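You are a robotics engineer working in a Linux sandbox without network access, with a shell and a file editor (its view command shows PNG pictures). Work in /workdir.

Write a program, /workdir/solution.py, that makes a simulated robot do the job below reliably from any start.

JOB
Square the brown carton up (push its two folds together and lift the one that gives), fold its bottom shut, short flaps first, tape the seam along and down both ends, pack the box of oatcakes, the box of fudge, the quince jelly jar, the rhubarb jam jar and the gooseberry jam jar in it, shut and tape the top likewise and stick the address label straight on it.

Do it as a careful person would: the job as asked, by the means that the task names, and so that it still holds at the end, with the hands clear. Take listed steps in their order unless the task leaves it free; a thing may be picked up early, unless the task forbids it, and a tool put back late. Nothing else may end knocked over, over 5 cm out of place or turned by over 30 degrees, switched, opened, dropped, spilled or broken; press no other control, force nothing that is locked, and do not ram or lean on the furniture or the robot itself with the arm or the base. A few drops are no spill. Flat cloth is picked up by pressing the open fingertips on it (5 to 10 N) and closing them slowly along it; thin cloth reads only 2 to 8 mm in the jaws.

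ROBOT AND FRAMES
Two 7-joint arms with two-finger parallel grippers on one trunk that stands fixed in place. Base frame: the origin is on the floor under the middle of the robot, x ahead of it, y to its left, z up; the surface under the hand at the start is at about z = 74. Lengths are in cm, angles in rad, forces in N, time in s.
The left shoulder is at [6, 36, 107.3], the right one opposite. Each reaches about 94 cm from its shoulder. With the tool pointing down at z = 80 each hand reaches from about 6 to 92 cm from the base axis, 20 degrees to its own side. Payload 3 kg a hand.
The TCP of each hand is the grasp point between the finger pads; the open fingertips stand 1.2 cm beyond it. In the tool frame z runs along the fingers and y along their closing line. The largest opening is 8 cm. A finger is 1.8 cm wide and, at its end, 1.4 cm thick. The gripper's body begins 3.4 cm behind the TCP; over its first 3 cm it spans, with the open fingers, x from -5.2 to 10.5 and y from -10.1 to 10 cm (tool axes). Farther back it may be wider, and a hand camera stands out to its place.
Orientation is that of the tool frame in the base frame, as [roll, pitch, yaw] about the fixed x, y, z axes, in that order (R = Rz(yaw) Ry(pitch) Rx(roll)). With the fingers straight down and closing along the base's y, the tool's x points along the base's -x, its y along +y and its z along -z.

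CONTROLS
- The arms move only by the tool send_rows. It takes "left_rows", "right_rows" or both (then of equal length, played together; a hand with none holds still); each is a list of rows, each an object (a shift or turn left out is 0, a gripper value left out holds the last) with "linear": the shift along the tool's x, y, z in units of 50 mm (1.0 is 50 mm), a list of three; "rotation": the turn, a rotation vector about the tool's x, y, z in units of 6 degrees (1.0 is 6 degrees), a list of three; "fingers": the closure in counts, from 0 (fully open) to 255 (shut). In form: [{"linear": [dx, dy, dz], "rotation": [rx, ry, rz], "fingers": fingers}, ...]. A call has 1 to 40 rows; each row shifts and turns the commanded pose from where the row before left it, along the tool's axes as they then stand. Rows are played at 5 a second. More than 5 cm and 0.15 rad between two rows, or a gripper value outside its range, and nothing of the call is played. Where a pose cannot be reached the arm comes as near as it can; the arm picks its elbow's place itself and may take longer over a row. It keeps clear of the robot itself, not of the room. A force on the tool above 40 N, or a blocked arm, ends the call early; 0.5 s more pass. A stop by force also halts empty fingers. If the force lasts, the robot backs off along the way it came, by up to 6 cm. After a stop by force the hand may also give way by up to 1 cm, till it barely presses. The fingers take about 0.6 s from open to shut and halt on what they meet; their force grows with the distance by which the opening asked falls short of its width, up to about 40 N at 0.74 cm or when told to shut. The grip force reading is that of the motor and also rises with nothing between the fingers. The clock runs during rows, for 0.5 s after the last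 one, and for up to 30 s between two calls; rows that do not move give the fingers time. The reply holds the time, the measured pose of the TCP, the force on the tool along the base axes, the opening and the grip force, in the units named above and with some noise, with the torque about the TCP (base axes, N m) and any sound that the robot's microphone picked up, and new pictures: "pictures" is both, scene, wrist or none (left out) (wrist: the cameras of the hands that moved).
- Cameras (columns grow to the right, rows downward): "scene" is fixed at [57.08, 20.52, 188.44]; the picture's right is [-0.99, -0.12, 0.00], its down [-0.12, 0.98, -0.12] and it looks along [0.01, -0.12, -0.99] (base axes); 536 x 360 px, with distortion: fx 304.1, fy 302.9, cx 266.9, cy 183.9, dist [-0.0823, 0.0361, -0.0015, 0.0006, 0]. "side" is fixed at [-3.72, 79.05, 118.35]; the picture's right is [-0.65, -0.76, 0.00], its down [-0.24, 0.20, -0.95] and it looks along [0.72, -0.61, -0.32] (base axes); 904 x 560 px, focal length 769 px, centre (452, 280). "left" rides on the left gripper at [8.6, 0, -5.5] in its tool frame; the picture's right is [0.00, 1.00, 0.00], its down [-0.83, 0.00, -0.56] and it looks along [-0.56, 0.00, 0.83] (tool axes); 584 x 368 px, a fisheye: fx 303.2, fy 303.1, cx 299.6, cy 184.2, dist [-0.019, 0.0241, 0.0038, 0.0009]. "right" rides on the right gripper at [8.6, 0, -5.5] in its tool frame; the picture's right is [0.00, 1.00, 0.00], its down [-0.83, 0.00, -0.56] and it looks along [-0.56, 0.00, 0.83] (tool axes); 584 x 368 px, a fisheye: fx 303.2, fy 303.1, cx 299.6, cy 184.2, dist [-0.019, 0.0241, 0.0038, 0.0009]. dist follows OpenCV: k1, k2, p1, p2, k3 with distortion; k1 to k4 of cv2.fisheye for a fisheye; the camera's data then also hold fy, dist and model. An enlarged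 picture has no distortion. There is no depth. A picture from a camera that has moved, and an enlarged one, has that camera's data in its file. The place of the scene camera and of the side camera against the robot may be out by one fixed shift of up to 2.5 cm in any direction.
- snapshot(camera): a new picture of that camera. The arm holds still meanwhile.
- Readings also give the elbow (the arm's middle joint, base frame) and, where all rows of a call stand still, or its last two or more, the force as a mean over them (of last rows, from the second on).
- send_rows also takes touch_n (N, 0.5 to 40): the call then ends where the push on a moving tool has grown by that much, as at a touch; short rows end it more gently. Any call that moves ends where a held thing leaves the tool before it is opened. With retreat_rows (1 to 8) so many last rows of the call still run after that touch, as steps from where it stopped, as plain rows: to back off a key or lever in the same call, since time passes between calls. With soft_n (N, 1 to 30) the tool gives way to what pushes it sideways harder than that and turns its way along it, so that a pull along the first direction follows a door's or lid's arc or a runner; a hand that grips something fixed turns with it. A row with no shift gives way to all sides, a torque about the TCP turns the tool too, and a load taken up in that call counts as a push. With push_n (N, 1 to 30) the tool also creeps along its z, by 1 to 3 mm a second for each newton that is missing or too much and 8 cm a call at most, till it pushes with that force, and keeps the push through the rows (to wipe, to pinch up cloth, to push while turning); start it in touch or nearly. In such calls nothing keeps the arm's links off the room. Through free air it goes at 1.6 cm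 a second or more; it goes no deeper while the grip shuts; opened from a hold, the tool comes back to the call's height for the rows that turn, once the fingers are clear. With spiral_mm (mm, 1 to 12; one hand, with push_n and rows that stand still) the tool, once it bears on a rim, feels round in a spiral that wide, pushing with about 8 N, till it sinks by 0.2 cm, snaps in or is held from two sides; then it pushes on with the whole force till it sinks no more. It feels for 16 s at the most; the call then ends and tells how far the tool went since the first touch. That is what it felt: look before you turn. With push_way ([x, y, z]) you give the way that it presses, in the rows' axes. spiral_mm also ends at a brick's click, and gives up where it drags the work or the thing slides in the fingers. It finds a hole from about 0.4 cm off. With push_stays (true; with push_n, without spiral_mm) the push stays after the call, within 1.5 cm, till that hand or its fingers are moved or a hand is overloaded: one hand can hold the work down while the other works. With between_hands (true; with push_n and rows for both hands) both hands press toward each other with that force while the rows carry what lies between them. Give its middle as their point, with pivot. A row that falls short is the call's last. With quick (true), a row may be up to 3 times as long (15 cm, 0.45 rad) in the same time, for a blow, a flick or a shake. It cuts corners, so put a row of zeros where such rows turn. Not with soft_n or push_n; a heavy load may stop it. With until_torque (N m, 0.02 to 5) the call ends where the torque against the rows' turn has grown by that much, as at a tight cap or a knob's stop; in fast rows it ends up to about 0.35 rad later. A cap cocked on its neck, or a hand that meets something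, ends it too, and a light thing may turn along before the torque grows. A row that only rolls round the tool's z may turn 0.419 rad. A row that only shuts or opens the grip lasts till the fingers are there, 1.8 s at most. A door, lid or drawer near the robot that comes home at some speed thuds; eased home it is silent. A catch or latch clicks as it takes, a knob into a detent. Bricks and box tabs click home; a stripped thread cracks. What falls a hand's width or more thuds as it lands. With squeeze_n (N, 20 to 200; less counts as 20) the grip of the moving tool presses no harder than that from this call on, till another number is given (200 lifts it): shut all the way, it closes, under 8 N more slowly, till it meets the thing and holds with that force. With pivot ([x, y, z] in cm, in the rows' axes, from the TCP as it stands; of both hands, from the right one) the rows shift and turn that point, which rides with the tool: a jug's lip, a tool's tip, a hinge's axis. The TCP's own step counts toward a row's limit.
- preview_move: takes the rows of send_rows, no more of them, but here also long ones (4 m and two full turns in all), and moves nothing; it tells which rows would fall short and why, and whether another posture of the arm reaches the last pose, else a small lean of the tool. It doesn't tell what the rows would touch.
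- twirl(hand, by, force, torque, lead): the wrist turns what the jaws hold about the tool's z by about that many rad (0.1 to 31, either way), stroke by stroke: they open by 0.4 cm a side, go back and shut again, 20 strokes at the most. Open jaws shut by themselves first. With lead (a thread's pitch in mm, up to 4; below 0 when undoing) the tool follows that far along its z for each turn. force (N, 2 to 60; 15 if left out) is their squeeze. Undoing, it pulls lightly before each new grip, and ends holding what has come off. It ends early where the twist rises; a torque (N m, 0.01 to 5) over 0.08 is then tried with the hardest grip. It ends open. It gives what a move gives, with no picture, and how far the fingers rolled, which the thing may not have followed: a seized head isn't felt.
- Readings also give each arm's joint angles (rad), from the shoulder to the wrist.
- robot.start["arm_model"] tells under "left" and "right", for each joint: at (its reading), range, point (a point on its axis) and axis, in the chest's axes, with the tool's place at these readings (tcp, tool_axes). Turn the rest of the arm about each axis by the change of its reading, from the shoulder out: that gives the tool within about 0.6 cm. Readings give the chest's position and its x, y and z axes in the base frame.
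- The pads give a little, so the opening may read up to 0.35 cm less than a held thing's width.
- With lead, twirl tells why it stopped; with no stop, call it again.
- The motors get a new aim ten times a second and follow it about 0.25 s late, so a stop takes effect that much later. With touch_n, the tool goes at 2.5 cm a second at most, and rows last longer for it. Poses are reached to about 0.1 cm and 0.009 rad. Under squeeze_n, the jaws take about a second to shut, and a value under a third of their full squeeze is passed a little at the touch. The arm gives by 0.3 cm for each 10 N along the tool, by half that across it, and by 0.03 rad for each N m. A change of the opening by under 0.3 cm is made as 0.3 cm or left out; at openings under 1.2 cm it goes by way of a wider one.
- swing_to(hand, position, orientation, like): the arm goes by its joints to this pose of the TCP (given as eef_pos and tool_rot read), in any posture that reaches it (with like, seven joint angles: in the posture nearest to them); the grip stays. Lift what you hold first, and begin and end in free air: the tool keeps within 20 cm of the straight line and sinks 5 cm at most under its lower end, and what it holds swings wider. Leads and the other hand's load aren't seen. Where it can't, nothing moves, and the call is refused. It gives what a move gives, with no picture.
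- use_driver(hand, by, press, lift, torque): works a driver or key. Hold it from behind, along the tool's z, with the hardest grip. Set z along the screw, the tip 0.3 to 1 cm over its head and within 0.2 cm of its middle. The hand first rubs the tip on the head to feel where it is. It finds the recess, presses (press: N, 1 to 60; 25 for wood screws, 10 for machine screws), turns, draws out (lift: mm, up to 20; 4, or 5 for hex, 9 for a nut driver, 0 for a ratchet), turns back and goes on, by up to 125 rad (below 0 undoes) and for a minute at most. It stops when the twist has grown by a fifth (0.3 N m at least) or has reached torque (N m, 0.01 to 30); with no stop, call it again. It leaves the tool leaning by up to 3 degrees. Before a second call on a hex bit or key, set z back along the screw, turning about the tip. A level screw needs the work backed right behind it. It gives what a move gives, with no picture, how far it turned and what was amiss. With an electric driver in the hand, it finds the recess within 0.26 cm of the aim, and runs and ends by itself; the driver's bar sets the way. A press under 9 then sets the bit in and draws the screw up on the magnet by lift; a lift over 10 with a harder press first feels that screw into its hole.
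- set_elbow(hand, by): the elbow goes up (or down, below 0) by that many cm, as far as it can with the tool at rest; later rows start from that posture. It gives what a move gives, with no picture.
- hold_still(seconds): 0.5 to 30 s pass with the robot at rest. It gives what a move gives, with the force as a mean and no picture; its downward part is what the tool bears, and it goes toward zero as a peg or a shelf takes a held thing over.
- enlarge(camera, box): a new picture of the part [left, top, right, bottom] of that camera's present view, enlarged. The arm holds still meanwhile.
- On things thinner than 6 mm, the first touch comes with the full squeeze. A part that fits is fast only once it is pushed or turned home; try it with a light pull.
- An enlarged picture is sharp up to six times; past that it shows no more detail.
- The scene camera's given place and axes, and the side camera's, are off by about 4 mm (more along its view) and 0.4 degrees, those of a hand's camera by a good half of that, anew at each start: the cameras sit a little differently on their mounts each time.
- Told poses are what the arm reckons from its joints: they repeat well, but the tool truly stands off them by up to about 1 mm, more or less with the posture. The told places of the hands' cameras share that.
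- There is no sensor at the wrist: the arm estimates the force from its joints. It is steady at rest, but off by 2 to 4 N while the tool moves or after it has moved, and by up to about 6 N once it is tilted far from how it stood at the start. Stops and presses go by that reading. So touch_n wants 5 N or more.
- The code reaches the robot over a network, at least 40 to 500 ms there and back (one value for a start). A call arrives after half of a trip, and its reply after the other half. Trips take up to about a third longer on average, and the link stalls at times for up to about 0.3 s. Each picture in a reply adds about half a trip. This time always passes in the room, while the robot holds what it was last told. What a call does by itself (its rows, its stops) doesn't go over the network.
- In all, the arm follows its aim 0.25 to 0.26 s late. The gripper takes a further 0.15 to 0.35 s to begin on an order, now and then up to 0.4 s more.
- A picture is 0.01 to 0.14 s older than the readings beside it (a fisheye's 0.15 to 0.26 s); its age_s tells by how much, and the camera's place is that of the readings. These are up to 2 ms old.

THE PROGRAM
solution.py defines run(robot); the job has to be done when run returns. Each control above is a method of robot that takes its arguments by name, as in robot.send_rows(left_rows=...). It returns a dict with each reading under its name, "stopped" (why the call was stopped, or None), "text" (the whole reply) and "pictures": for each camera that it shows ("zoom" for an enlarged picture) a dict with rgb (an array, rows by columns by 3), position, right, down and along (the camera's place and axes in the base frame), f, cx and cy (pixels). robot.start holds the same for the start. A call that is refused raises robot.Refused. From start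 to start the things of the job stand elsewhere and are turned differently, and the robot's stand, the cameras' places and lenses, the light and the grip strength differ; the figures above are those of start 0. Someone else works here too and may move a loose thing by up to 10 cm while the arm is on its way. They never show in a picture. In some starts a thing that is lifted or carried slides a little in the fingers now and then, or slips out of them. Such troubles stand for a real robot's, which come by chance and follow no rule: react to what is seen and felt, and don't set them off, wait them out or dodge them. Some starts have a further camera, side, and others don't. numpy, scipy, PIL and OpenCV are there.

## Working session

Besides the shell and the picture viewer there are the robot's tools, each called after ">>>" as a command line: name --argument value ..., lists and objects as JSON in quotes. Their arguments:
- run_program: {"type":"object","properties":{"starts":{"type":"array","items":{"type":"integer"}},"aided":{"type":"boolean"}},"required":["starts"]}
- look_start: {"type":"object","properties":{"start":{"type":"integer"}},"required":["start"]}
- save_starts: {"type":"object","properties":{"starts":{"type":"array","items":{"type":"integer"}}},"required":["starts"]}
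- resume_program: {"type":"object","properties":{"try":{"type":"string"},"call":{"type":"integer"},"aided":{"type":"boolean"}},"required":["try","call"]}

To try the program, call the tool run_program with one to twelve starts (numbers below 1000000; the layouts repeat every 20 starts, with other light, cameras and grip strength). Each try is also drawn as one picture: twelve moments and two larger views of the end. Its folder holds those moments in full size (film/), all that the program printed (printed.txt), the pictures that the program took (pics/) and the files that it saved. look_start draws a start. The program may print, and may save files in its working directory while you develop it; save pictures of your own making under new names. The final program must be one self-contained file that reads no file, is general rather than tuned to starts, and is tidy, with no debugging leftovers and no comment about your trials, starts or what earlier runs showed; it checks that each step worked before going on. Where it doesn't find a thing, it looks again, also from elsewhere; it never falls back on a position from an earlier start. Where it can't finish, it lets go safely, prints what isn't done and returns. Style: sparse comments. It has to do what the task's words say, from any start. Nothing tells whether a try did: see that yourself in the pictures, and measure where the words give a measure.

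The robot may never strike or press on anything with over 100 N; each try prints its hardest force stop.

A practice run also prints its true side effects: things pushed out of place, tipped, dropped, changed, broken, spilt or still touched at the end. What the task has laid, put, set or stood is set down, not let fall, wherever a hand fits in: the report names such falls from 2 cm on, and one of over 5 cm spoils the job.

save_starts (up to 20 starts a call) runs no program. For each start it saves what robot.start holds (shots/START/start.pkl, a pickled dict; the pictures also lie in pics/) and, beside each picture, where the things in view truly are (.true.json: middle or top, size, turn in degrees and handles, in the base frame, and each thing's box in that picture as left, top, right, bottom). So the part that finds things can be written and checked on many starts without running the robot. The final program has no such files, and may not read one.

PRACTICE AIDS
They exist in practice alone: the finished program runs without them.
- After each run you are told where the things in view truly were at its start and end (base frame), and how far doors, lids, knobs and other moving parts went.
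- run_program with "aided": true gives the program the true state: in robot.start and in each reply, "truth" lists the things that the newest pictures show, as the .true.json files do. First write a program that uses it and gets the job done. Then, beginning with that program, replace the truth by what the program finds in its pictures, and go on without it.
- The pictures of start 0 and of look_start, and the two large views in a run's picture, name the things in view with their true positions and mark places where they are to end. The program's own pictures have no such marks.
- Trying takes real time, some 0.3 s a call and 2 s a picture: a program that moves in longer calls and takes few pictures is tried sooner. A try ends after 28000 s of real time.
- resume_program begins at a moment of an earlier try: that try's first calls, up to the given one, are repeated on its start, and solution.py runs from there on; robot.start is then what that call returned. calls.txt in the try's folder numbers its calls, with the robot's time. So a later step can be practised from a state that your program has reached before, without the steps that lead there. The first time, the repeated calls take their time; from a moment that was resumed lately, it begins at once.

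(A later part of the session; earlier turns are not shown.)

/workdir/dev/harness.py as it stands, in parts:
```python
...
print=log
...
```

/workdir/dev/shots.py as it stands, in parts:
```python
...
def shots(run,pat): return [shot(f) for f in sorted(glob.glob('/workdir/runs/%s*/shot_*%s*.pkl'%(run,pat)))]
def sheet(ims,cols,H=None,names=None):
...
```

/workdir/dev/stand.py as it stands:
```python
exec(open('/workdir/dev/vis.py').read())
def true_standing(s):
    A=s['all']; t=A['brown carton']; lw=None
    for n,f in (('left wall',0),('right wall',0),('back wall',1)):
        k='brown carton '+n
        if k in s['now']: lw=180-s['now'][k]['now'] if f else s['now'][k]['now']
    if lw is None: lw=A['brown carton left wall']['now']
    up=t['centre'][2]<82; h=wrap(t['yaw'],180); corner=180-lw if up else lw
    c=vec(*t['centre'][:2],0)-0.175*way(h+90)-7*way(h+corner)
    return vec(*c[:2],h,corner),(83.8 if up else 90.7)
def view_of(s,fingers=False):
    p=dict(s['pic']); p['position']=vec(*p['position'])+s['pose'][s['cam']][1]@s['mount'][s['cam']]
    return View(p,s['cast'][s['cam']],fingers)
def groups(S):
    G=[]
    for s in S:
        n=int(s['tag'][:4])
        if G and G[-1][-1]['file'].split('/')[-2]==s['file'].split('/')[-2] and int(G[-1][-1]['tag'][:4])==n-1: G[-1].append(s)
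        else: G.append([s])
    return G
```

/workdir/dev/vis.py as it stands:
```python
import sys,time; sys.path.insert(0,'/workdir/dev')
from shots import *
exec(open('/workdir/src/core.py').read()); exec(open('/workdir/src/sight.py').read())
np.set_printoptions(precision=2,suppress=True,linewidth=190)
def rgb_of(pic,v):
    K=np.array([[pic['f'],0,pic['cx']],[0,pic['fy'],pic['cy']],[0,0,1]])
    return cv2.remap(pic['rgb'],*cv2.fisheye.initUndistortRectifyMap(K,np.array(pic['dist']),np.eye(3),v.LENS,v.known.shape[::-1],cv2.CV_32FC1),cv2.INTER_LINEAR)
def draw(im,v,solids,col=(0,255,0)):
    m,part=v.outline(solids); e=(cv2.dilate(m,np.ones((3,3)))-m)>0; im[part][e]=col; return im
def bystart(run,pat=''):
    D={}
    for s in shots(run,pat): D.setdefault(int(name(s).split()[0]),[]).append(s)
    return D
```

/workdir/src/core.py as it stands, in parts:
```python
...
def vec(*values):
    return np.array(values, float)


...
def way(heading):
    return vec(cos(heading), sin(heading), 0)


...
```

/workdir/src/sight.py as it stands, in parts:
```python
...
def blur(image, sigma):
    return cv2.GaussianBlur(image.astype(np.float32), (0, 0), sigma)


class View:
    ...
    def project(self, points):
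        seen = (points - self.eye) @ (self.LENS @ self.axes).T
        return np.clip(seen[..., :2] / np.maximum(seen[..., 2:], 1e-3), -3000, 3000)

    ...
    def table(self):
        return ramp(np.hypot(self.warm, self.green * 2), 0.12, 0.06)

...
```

View /tmp/m.png

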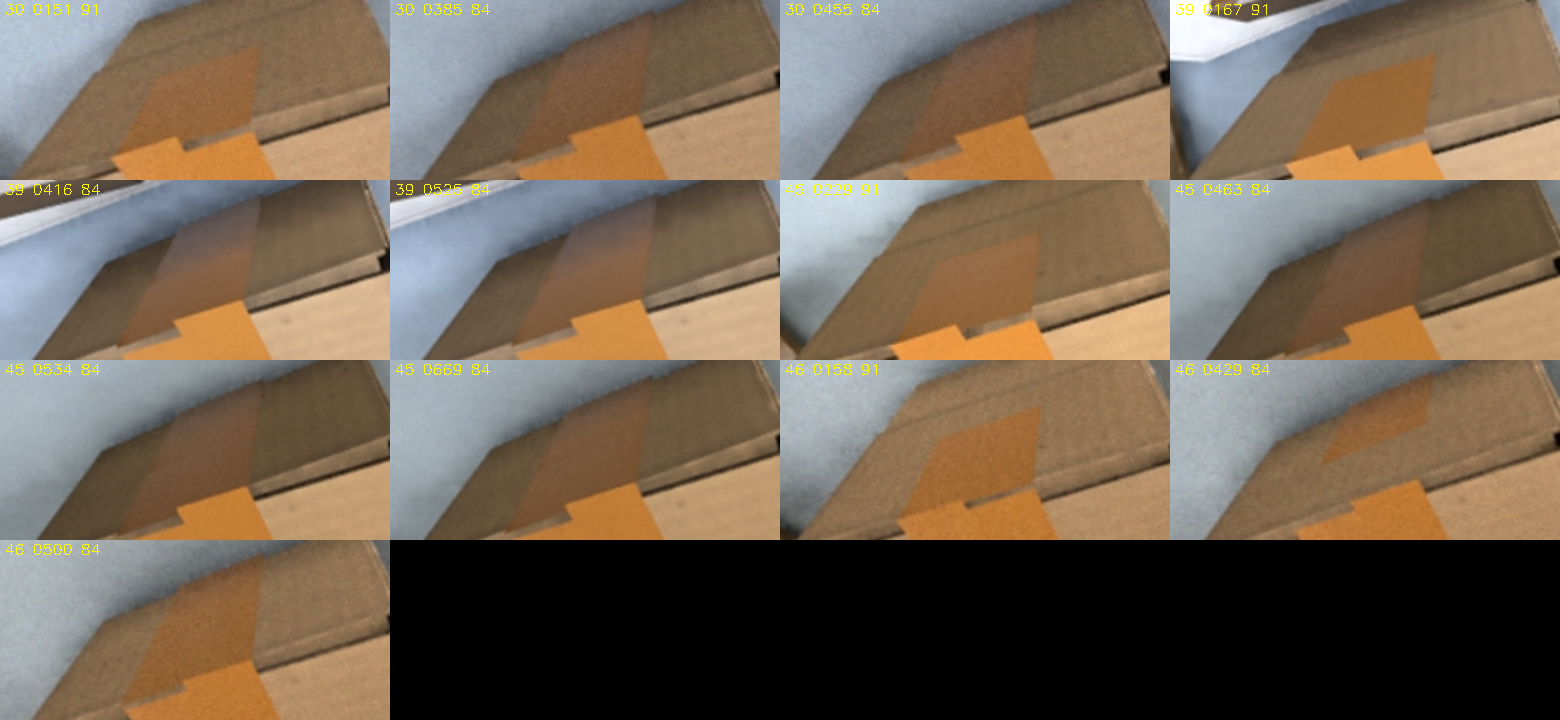

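```bash
cd /workdir && cat > /tmp/a.py <<'E'
exec(open('/workdir/dev/stand.py').read())
def stripe(v,point,across,layer):
    offsets = vec(-1.5, -1, -0.5, 0.5, 1, 1.5, -5, -4.4, -3.8, 3.8, 4.4, 5)
    at = v.project(point + across * offsets[:, None]).astype(np.float32)
    w = cv2.remap(np.where(v.known, layer, np.nan).astype(np.float32), at[None, :, 0], at[None, :, 1], cv2.INTER_NEAREST, borderValue=np.nan)[0]
    return np.nan_to_num(np.median(w[:6]) - np.median(w[6:]))
for st in (30,39,41,42,45,46,48):
    S=[s for s in shots('069_start%d'%st,'bare_seam')]
    for k,s in enumerate(S):
        if s['cam']=='right' and s['pose']['right'][0][2]<100:
            V=[view_of(x,True) for x in S[k-3:k+1]]; L=[blur(v.warm/2-v.green,1) for v in V]
            level=s['pose']['right'][0][2]-6; c=s['centre']; a=way(s['heading']); l=way(s['heading']+90)
            P=lambda x,z:c+a*x+Z*(level+.35+z)
            print(st,s['tag'][:4],round(level),np.array([stripe(V[2],P(-10.35,z),l,L[2]) for z in (-1.3,-2.8,-4.2)]),np.array([stripe(V[3],P(10.35,z),l,L[3]) for z in (-1.3,-2.8,-4.2)]),
              'top min %.2f'%min(max(stripe(v,P(x,0),l,q) for v,q in zip(V,L)) for x in np.linspace(-9.1,9.1,12)),
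              'bare', np.array([stripe(V[3],P(10.35,z),l,L[3]) for z in (-6.5,-7.5)]) if level>88 else '')
E
python3 /tmp/a.py
```

```text
30 0151 91 [0.17 0.16 0.15] [0.17 0.15 0.13] top min 0.20 bare [0.12 0.01]
30 0385 84 [0.16 0.14 0.14] [0.15 0.12 0.1 ] top min 0.19 bare 
30 0455 84 [0.15 0.15 0.14] [0.16 0.12 0.11] top min 0.19 bare 
39 0167 91 [0.17 0.17 0.16] [0.18 0.18 0.18] top min 0.20 bare [0. 0.]
39 0416 84 [0.16 0.14 0.13] [0.14 0.11 0.09] top min 0.20 bare 
39 0525 84 [0.15 0.13 0.13] [0.12 0.1  0.09] top min 0.20 bare 
41 0160 91 [0.18 0.17 0.17] [0.18 0.16 0.15] top min 0.18 bare [0.11 0.01]
41 0393 84 [0.17 0.16 0.15] [0.15 0.12 0.11] top min 0.19 bare 
42 0148 91 [0.19 0.18 0.18] [0.17 0.15 0.14] top min 0.19 bare [ 0.09 -0.01]
42 0383 84 [0.17 0.16 0.16] [0.14 0.13 0.12] top min 0.18 bare 
45 0229 91 [0.12 0.11 0.11] [0.14 0.13 0.12] top min 0.20 bare [0.02 0.  ]
45 0463 84 [0.16 0.15 0.15] [0.1  0.08 0.07] top min 0.20 bare 
45 0534 84 [0.15 0.16 0.15] [0.11 0.09 0.09] top min 0.20 bare 
45 0669 84 [0.15 0.16 0.14] [0.13 0.11 0.1 ] top min 0.20 bare 
46 0158 91 [0.18 0.17 0.18] [0.19 0.17 0.17] top min 0.19 bare [0.11 0.  ]
46 0429 84 [0.17 0.16 0.16] [0.   0.   0.01] top min 0.19 bare 
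46 0500 84 [0.16 0.16 0.16] [0.17 0.16 0.15] top min 0.19 bare 
48 0149 91 [0.15 0.14 0.13] [0.17 0.15 0.15] top min 0.20 bare [0.05 0.  ]
48 0447 84 [0.13 0.13 0.13] [0.14 0.11 0.11] top min 0.21 bare 
```

```bash
cd /workdir && awk '/STEP 4/,/RETRY/' runs/069_start45/log.txt | grep -vE "crease|ready|aside" | cut -c1-190 | sed 's/; the commanded.*//' | head -90
```

```text
=== STEP 4 shutting and taping the bottom call 71 t=148
SEE [57.42  0.24  0.14] -> [57.41  0.24  0.51] 0 [75. -0. -3. -1. -1.] [666 0.000 0.12] cpu 0.6 | true [59.1, 7.2, 85.9] -180.0/90 bb=-0 bt=-0 Bw=104 fb=0 lb=0 lw=76 rb=-0 rw=76
SEE [57.41  0.24  0.51] -> [57.41 -0.6  -6.21] 0 [86. 51. -2. 66. -3.] [572 0.000 0.09] cpu 0.7 | true [58.6, 6.4, 85.9] 174.0/90 bb=-2 bt=1 Bw=93 fb=0 lb=51 lw=87 rb=52 rw=87
#89 fold_long_flaps:987 t=187 L[57.9  3.1 97.6] F[-1  1  1] w7.99
#90 fold_long_flaps:988 t=188 L[57.9  3.1 91.9] F[0 0 3] w7.98 | [58.9, 6.5, 85.9] 174.0/90 bb=-2 lb=88 rb=88
#91 begin:980 t=191 R[60.6 -8.6 99.8] F[0 0 1] w4.24 | [58.9, 6.6, 85.9] 174.0/90 bb=-2 lb=88 rb=88
#92 begin:981 t=194 R[61.2 -4.8 97.1] F[0 0 8] w4.24 | [58.9, 6.6, 85.9] 174.0/90 bb=38 lb=88 rb=88
#93 fold_long_flaps:990 t=196 L[ 58.5   9.3 103.6] F[ 0 -1 -2] w4.19 | [58.9, 6.7, 85.9] 174.0/90 bb=38 lb=82 rb=88
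#94 fold_long_flaps:994 t=199 R[61.4 -2.9 92.3] F[0 3 7] w4.22 | [58.8, 6.1, 85.9] 174.0/90
#95 begin:980 t=201 L[54.3  7.5 99.8] F[ 0  2 -1] w4.19 | [58.8, 6.0, 85.9] 174.0/90
#96 begin:981 t=205 L[53.8  2.7 96.3] F[-1  4  6] w4.22 | [58.8, 6.0, 85.9] 174.0/90 fb=46
#97 fold_long_flaps:996 t=208 L[53.8  1.7 93.3] F[0 3 5] w4.19 | [58.8, 6.0, 85.9] 174.0/90 fb=78
#98 hold_seam:1004 t=211 L[53.2  0.1 92.3] F[0 3 4] w4.16 | [57.6, 5.5, 85.9] -177.0/90
#99 hold_seam:1005 t=212
#100 fold_long_flaps:998 t=214 R[ 60.1 -13.2 104.6] F[-1  1  1] w4.24 | [57.6, 5.4, 85.9] -177.0/90 bb=88
SEE [57.41 -0.6  -6.21] -> [57.51 -1.37  2.37] 0 [88. 92. 93. 86. 91.] [210 0.000 0.05] cpu 0.5 | true [57.6, 5.4, 85.9] -177.0/90 bb=88 Bw=93 fb=90 lb=90 lw=87 rb=90 rt=-0 rw=87
#104 take_gun:1076 t=220 R[ 56.6 -31.1 106.2] F[0 1 0] w4.24
#106 take_gun:1083 t=223 R[ 53.6 -30.9  83.3] F[-1  0  0] w4.84
#107 take_gun:1084 t=226 R[ 53.5 -30.9  78.3] F[-1  1  0] w4.84
#108 take_gun:1084 t=227 R[ 53.5 -30.9  78.3] F[0 0 0] w2.18
#110 take_gun:1088 t=231 R[ 65.5 -29.6  97.8] F[ 1  1 -2] w2.18
#111 tape:1140 t=233 R[ 68.5 -18.2 112.5] F[ 0  2 -4] w2.18
#112 tape:1141 t=234 R[ 69.4 -14.2 112.5] F[ 2  1 -3] w2.18
HOLD True [0. 0. 0.] pivot -1.2 true pivot -2.7 centre [-3.9   1.76  1.23] grip 23.0
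#114 tape:1145 t=237 R[ 70.6  -2.2 105.2] F[ 2  2 -2] w2.18
#115 press:1124 t=238 R[ 69.9  -2.2 105.2] F[ 2  1 -3] w2.18
#116 press:1124 t=238 R[ 69.7  -2.3 105.2] F[ 1  1 -2] w2.18
#117 press:1124 t=239 R[ 69.4  -2.3 105.1] F[ 2  2 -3] w2.18
#118 press:1124 t=240 R[ 69.2  -2.3 105.2] F[ 2  2 -3] w2.18 heard: rip
#119 tape:1147 t=243 R[ 68.5  -2.3 110.2] F[ 0  0 -2] w2.18 heard: rip
#120 press:1124 t=244 R[ 65.   -2.4 110.5] F[1 1 4] w2.18 | [57.6, 5.4, 85.9] -177.0/90 heard: rip
#121 press:1124 t=246 R[ 62.7  -2.5 110.5] F[1 1 5] w2.18 heard: rip
#122 press:1124 t=247 R[ 60.4  -2.7 110.5] F[3 2 5] w2.18 heard: rip
#123 tape:1152 t=250 L[ 56.8  18.8 102.2] F[ 0  0 -1] w7.99 | [57.6, 5.5, 85.9] -177.0/90
#124 press:1124 t=251 R[ 57.4  -2.8 110.5] F[2 2 4] w2.18 heard: rip
#125 press:1124 t=253 R[ 54.2  -2.9 110.4] F[2 3 5] w2.18 heard: rip
#126 press:1124 t=255 R[ 50.3  -3.1 110.2] F[2 2 5] w2.18 heard: rip
#127 press:1124 t=257 R[ 45.8  -3.4 109.6] F[2 2 5] w2.18 | [57.6, 5.6, 85.9] -177.0/90 heard: rip, rip
#128 press:1124 t=260 R[ 40.8  -3.6 108.7] F[1 1 5] w2.18 heard: rip
#129 tape:1154 t=266 R[28.8 -4.2 98.9] F[ 1  1 -3] w2.18 j4:0.07
#130 tape:1155 t=268 L[63.2 -1.3 93.4] F[0 1 0] w7.99
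#131 tape:1156 t=270 L[63.1 -1.3 92.2] F[-2  2  9] w8.00
#132 press:1124 t=271 R[29.6 -4.1 98.8] F[ 1  2 -3] w2.18 j4:0.10 | [57.6, 5.5, 85.9] -177.0/90
#133 press:1124 t=272 R[29.9 -4.1 98.9] F[ 0  1 -3] w2.18 j4:0.11
#134 press:1124 t=272
#135 press:1124 t=273 R[30.2 -4.1 98.8] F[-5  2 -3] w2.20 j4:0.12 | [57.7, 5.5, 85.9] -177.0/90 heard: rip
#136 tape:1158 t=274 R[30.4 -4.  97.4] F[-5  1 -2] w2.23 heard: rip
#137 press:1124 t=276 R[30.4 -4.1 96.2] F[-5  3 -2] w2.23 heard: rip
#138 tape:1162 t=278 R[ 33.7  -3.9 100. ] F[-1  3 -3] w2.26
#139 tape:1162 t=280 R[ 36.3  -3.8 102. ] F[-2  1 -3] w2.27 | [57.7, 5.6, 85.9] -177.0/90
#140 tape:1162 t=281 R[ 37.7  -3.7 102.9] F[-2  2 -2] w2.30 heard: snap
#141 tape:1165 t=283 R[ 37.9  -3.7 112.6] F[-3  2 -4] w2.29
#142 tape:1166 t=286 L[ 62.2  20.7 106.5] F[ 0  1 -2] w7.99
#143 withdraw:1135 t=286 R[ 36.5  -3.8 112.4] F[ 1  2 -3] w2.29
#144 withdraw:1135 t=287 R[ 36.5  -3.8 112.2] F[ 2  2 -1] w2.29
#145 withdraw:1136 t=290 R[ 66.5 -18.5 113.6] F[ 0  2 -2] w2.18
HOLD True [0. 0. 0.] pivot -2.6 true pivot -2.8 centre [-4.1   1.69  1.25] grip 23.5
#147 return_gun:1099 t=296 R[ 53.6 -29.7  80.2] F[-2  0 -3] w2.20
#148 return_gun:1100 t=298 R[ 53.5 -30.9  78.3] F[-1  0 -3] w2.18 stopped in row 7 (right hand): the force on the tool changed by as much as was asked
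#149 release:654 t=300 R[ 53.5 -30.8  78.3] F[-1  1  0] w4.79
#150 return_gun:1102 t=302 R[ 53.7 -31.1 104.3] F[0 0 1] w7.99
SEE [57.51 -1.37  2.37] -> [57.67 -1.52  2.95] 0 [87. 86. 89. 90. 78.] [440 0.000 0.09] cpu 0.6 | true [57.7, 5.6, 85.9] -177.0/90 bb=90 bt=1 Bw=93 fb=90 lb=90 lw=87 rb=90 rw=87
RETRY Trouble('the tape does not hold the flaps') [('seal', 1191), ('bare_logged', 1577), ('bare_seam', 1173)] [440 0.000 0.09]
```

```bash
cd /workdir && f(){ grep -B$3 -A$4 -m1 -E "$2" runs/069_start$1/log.txt | cut -c1-200 | sed 's/; the commanded.*//; s/(the readings.*//'; echo; }; f 42 "passed its" 5 1; f 48 "passed its" 4 8; f 41 "passed its" 3 3; f 45 "was blocked" 6 6; grep -E "^edge" runs/069_start4[18]/log.txt | cut -c1-200 | sed -n '1p;3p'
```

```text
#408 press_label:1401 t=820 R[53.3  5.1 88.4] F[0 0 0] w0.00
#409 press_label:1404 t=823
#410 press_label:1404 t=826 R[53.1  2.7 88.3] F[ 0  0 -1] w0.00
#411 press_label:1404 t=830 R[53.4  7.5 88.4] F[-2  0 -2] w0.00
#412 press_label:1404 t=833 R[53.2  5.1 88.4] F[0 1 0] w3.59
#413 press_label:1404 t=835 R[53.1  2.7 85.3] F[-1  0  1] w3.59 stopped in row 9 (right hand): the force on the tool passed its limit at 40 N 
RETRY Trouble('stopped in row 9 (right hand): the force on the tool passed its limit at 40 N 

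#367 withdraw:1135 t=712 R[ 39.2  -6.9 105.3] F[ 2 -2 -1] w2.18
#368 withdraw:1136 t=716 R[ 68.8 -22.4 106.6] F[ 0 -3 -7] w2.18
HOLD True [0. 0. 0.] pivot -0.6 true pivot -1.9 centre [-3.98  1.64  1.19] grip 33.3
#370 return_gun:1099 t=722 R[ 63.4 -39.3  80.2] F[ 0 -2 -2] w2.18
#371 return_gun:1100 t=724 R[ 63.4 -40.6  78.1] F[ 1 -2 -4] w2.18 stopped in row 7 (right hand): the force on the tool passed its limit at 40 N 
RETRY Trouble('stopped in row 7 (right hand): the force on the tool passed its limit at 40 N 
HOLD True [0. 0. 0.] pivot -1.6 true pivot -1.4 centre [-3.93  1.8   1.12] grip 33.5
#373 return_gun:1099 t=731 R[ 63.5 -39.4  80.1] F[ 1 -2 -3] w2.18
#374 return_gun:1100 t=734 R[ 63.5 -40.7  78.1] F[ 0 -1  1] w2.18
#375 release:654 t=736 R[ 63.4 -40.7  78.1] F[ 1 -2  0] w4.79
#376 return_gun:1102 t=739 R[ 63.5 -40.7 103.8] F[0 0 0] w7.99
#377 let_go:677 t=740 R[ 63.5 -40.7 108.8] F[ 1 -2 -2] w7.99
#378 let_go:677 t=742 L[ 65.2  17.4 106. ] F[-1 -1  1] w8.00

SEE [ 36.67   1.55 -15.  ] -> [ 37.25   1.52 -13.96] 0 [1.] [588 0.000 0.09] cpu 0.3 | true [38.9, 8.4, 74.2] -104.0/0 bb=0 bt=0 Bw=178 fb=0 lb=0 lt=0 lw=2 rb=-0
#31 push_folds:834 t=50 L[41.9 20.4 76.9] F[-1  0  1] w4.88 R[ 32.6 -17.1  77.4] F[ 2 -1  2] w4.88
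#32 push_folds:835 t=53 L[41.6 19.1 75.5] F[ 2 19  0] w4.88 R[ 33.  -15.9  75.8] F[ -2 -19   2] w4.88 | [39.0, 8.4, 74.2] -104.0/0 Bw=178 lw=2
#33 push_folds:836 t=55 R[ 33.  -15.4  78.8] F[4 0 4] w4.88 | [38.9, 8.4, 74.2] -104.0/0 Bw=178 lw=2 stopped in row 8 (right hand): the force on the tool passed its limit at 40 N 
RETRY Trouble('stopped in row 8 (right hand): the force on the tool passed its limit at 40 N 
#34 let_go:677 t=58 R[ 32.8 -16.1 106.1] F[1 0 3] w4.88
#35 let_go:677 t=61 L[ 41.6  19.7 106. ] F[ 0 -1  1] w4.88

#580 press:1124 t=1036 heard: rip
#581 tape:1158 t=1037 R[29.6 -3.9 90.2] F[-5  2 -1] w2.24 heard: rip
#582 press:1124 t=1038 R[29.6 -3.9 89.2] F[-3  2 -1] w2.24 heard: rip
#583 tape:1162 t=1040 R[32.9 -3.5 92.8] F[-1  1 -2] w2.27
#584 tape:1162 t=1042 R[35.5 -3.2 94.9] F[-2  2 -2] w2.28
#585 tape:1162 t=1043 R[36.9 -3.  95.9] F[-4  1  0] w2.32 heard: snap
#586 tape:1165 t=1046 R[ 37.1  -3.2 104.5] F[ 2  2 -2] w2.33 the left forearm leant on something, up to 16 N stopped in row 8 (left hand): the arm was blocked (hand on something outside); the commande
RETRY Trouble('stopped in row 8 (left hand): the arm was blocked (hand on something outside)
#587 withdraw:1135 t=1046 R[ 35.6  -3.2 104.6] F[ 2  2 -2] w2.32
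#588 withdraw:1135 t=1047 R[ 35.6  -3.3 105.1] F[ 2  2 -3] w2.32
#589 withdraw:1136 t=1049 L[62.6  1.2 85.3] F[ 0 -1 -1] w8.00 R[ 46.6  -8.7 105.6] F[ 3  2 -5] w2.20 | [55.9, 7.1, 79.0] 5.0/90 bt=90 ft=90 lt=90 rt=90 the left forearm leant on something, up to 35 N 
#590 lower_and_release:658 t=1050 L[62.7  1.4 85.2] F[-1  0  0] w8.00 R[ 46.4  -8.6 105.8] F[ 2  2 -3] w2.20
#591 lower_and_release:659 t=1056 R[46.4 -8.5 92.8] F[ 1  2 -2] w2.18 | [56.1, 7.6, 79.0] 3.0/90 bt=90 ft=90 lt=90 rt=90 stopped in row 14 (right hand): the force on the tool changed by as much as was

runs/069_start41/log.txt:edge 27.5 gun [ 51.48 -23.18  -0.09] label [ 49.46 -38.68  -8.64] items [array([54.51, 36.85, 37.49]), array([ 43.67,  39.48, 123.23]), array([44.79, 53.9 ,  0.  ]), array([38
runs/069_start48/log.txt:edge 47.0 gun [ 71.38 -38.46   0.72] label [ 64.63 -55.57   7.33] items [array([52.46, 26.38, 84.21]), array([ 62.01,  32.49, 173.96]), array([71.67, 21.76,  0.  ]), array([71
```

```bash
cd /workdir && cat > /tmp/a.py <<'E'
exec(open('/workdir/dev/stand.py').read())
ims=[];nm=[]
s=shots('069_start48','label_carton_left')[0]; v=view_of(s); ims+=[rgb_of(s['pic'],v)[:,150:650],(v.table()*255)[:,150:650]]; nm+=['48 label left','table']
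s=[s for s in shots('069_start41','square_up_right') if int(s['tag'][:4])<33][-1]; v=view_of(s); ims+=[rgb_of(s['pic'],v)[:,150:650]]; nm+=['41 '+s['tag']]
s=shots('069_start47','take_gun_right')[-1]; v=view_of(s); ims+=[rgb_of(s['pic'],v)[:,150:650]]; nm+=['47 '+s['tag']]; print(s['now'].get('red tape gun'))
S=shots('069_start48','take_gun_right'); 
for s in S[2:5:2]:
    v=view_of(s); ims+=[rgb_of(s['pic'],v)[:,150:650]]; nm+=['48 '+s['tag']]; print(s['now'].get('red tape gun'))
sheet(ims,3,None,nm)
E
python3 /tmp/a.py
```

```text
None
None
None
```

View /tmp/m.png

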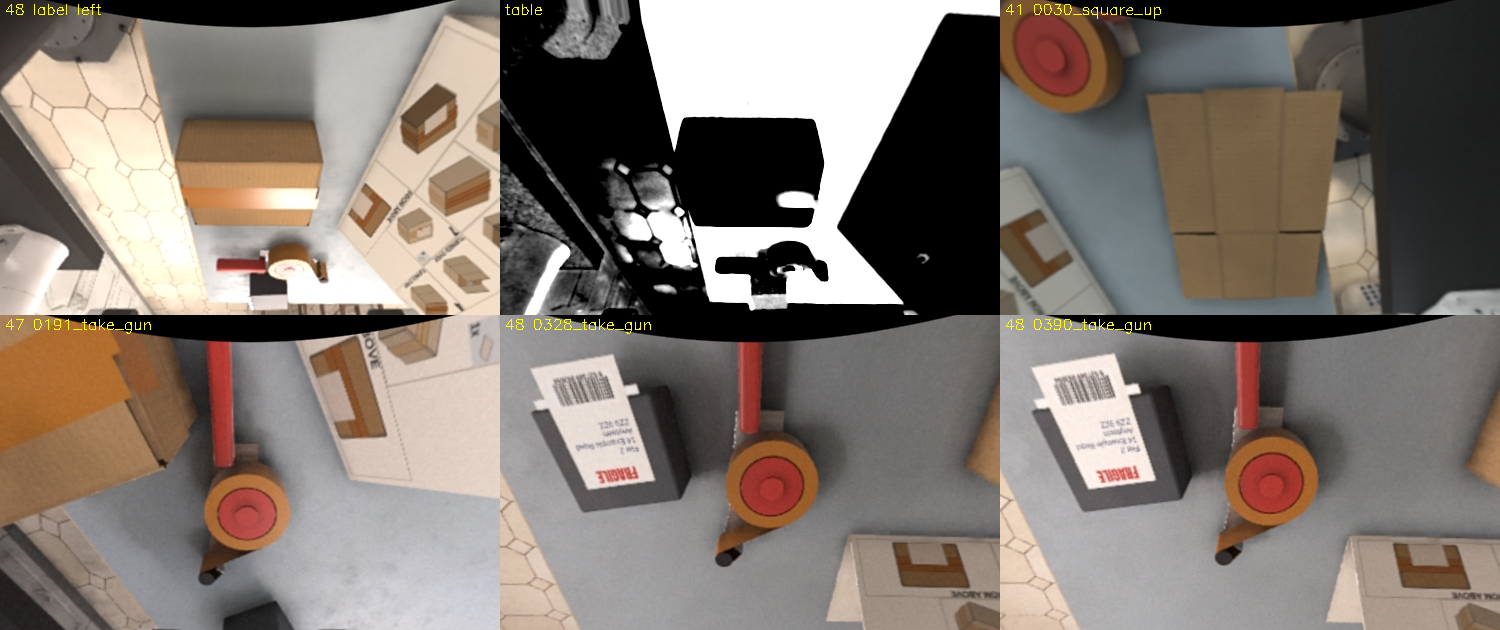

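```bash
cd /workdir && grep -E "^#5[3-8][0-9] .* L\[" runs/069_start45/log.txt | cut -c1-150 | head -14; grep -h "leant" runs/069_*/log.txt | cut -c1-60; ls runs/069_start45/film | head -3; grep -E "^58[0-6]" runs/069_start45/calls.txt | cut -c1-200 | head -3
```

```text
#532 bare_seam:1179 t=959 L[43.6  2.  89.8] F[ 1  0 -1] w8.00 R[66.  -1.9 89.8] F[0 0 0] w7.99
#535 bare_seam:1181 t=960 L[ 43.5   2.1 101.8] F[ 0  1 -2] w8.00 R[ 66.   -2.  101.8] F[ 0  2 -2] w7.99
#537 let_go:677 t=963 L[ 42.6   2.2 106.8] F[ 0 -1 -2] w8.00
#538 ready:644 t=966 L[ 55.6  13.2 114. ] F[ 1  1 -1] w8.00
#543 shut:1027 t=974 L[52.4 -0.2 87.2] F[-1  1 -1] w4.20
#544 hold_seam:1004 t=976 L[52.4 -0.2 85.4] F[0 2 2] w4.20
#569 tape:1152 t=1014 L[54.5 20.4 95.2] F[1 1 1] w8.00
#576 tape:1155 t=1032 L[62.2  0.8 86.4] F[1 0 0] w8.00
#577 tape:1156 t=1033 L[62.2  0.8 85.2] F[-3  3  9] w8.00
#589 withdraw:1136 t=1049 L[62.6  1.2 85.3] F[ 0 -1 -1] w8.00 R[ 46.6  -8.7 105.6] F[ 3  2 -5] w2.20 | [55.9, 7.1, 79.0] 5.0/90 bt=90 ft=90 lt=90 rt=9
#436 tape:1165 t=810 R[ 35.6   1.6 105.5] F[-4  0 -7] w2.28 
#437 tape:1166 t=813 L[61.6 23.9 99.5] F[ 2 -1 -1] w7.99 the
#506 tape:1165 t=898 R[ 28.2   3.7 105.4] F[-10   0 -11] w2.
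#507 tape:1166 t=901 L[51.6 28.7 99.6] F[0 0 2] w8.00 R[ 28.
#515 tape:1165 t=930 R[ 37.   -2.9 105.4] F[-2  2 -6] w2.38 
#516 tape:1166 t=933 L[60.  22.8 99.4] F[-1  0 -1] w8.00 R[ 
#586 tape:1165 t=1046 R[ 37.1  -3.2 104.5] F[ 2  2 -2] w2.33
#589 withdraw:1136 t=1049 L[62.6  1.2 85.3] F[ 0 -1 -1] w8.0
#130 tape:1165 t=264 R[ 42.7  -8.1 112.2] F[-4 -2 -7] w2.21 
#131 tape:1166 t=267 L[ 68.5  14.5 106.4] F[ 0 -2  0] w8.00 
#428 tape:1165 t=833 R[ 40.5  -6.8 105.4] F[ -8  -4 -10] w2.
#429 tape:1166 t=836 L[65.5 16.7 99.4] F[1 0 0] w8.00 R[ 40.
00_0s.png
01_37s.png
02_98s.png
580 1036.0 s send_rows
581 1037.2 s send_rows
582 1038.2 s send_rows
```

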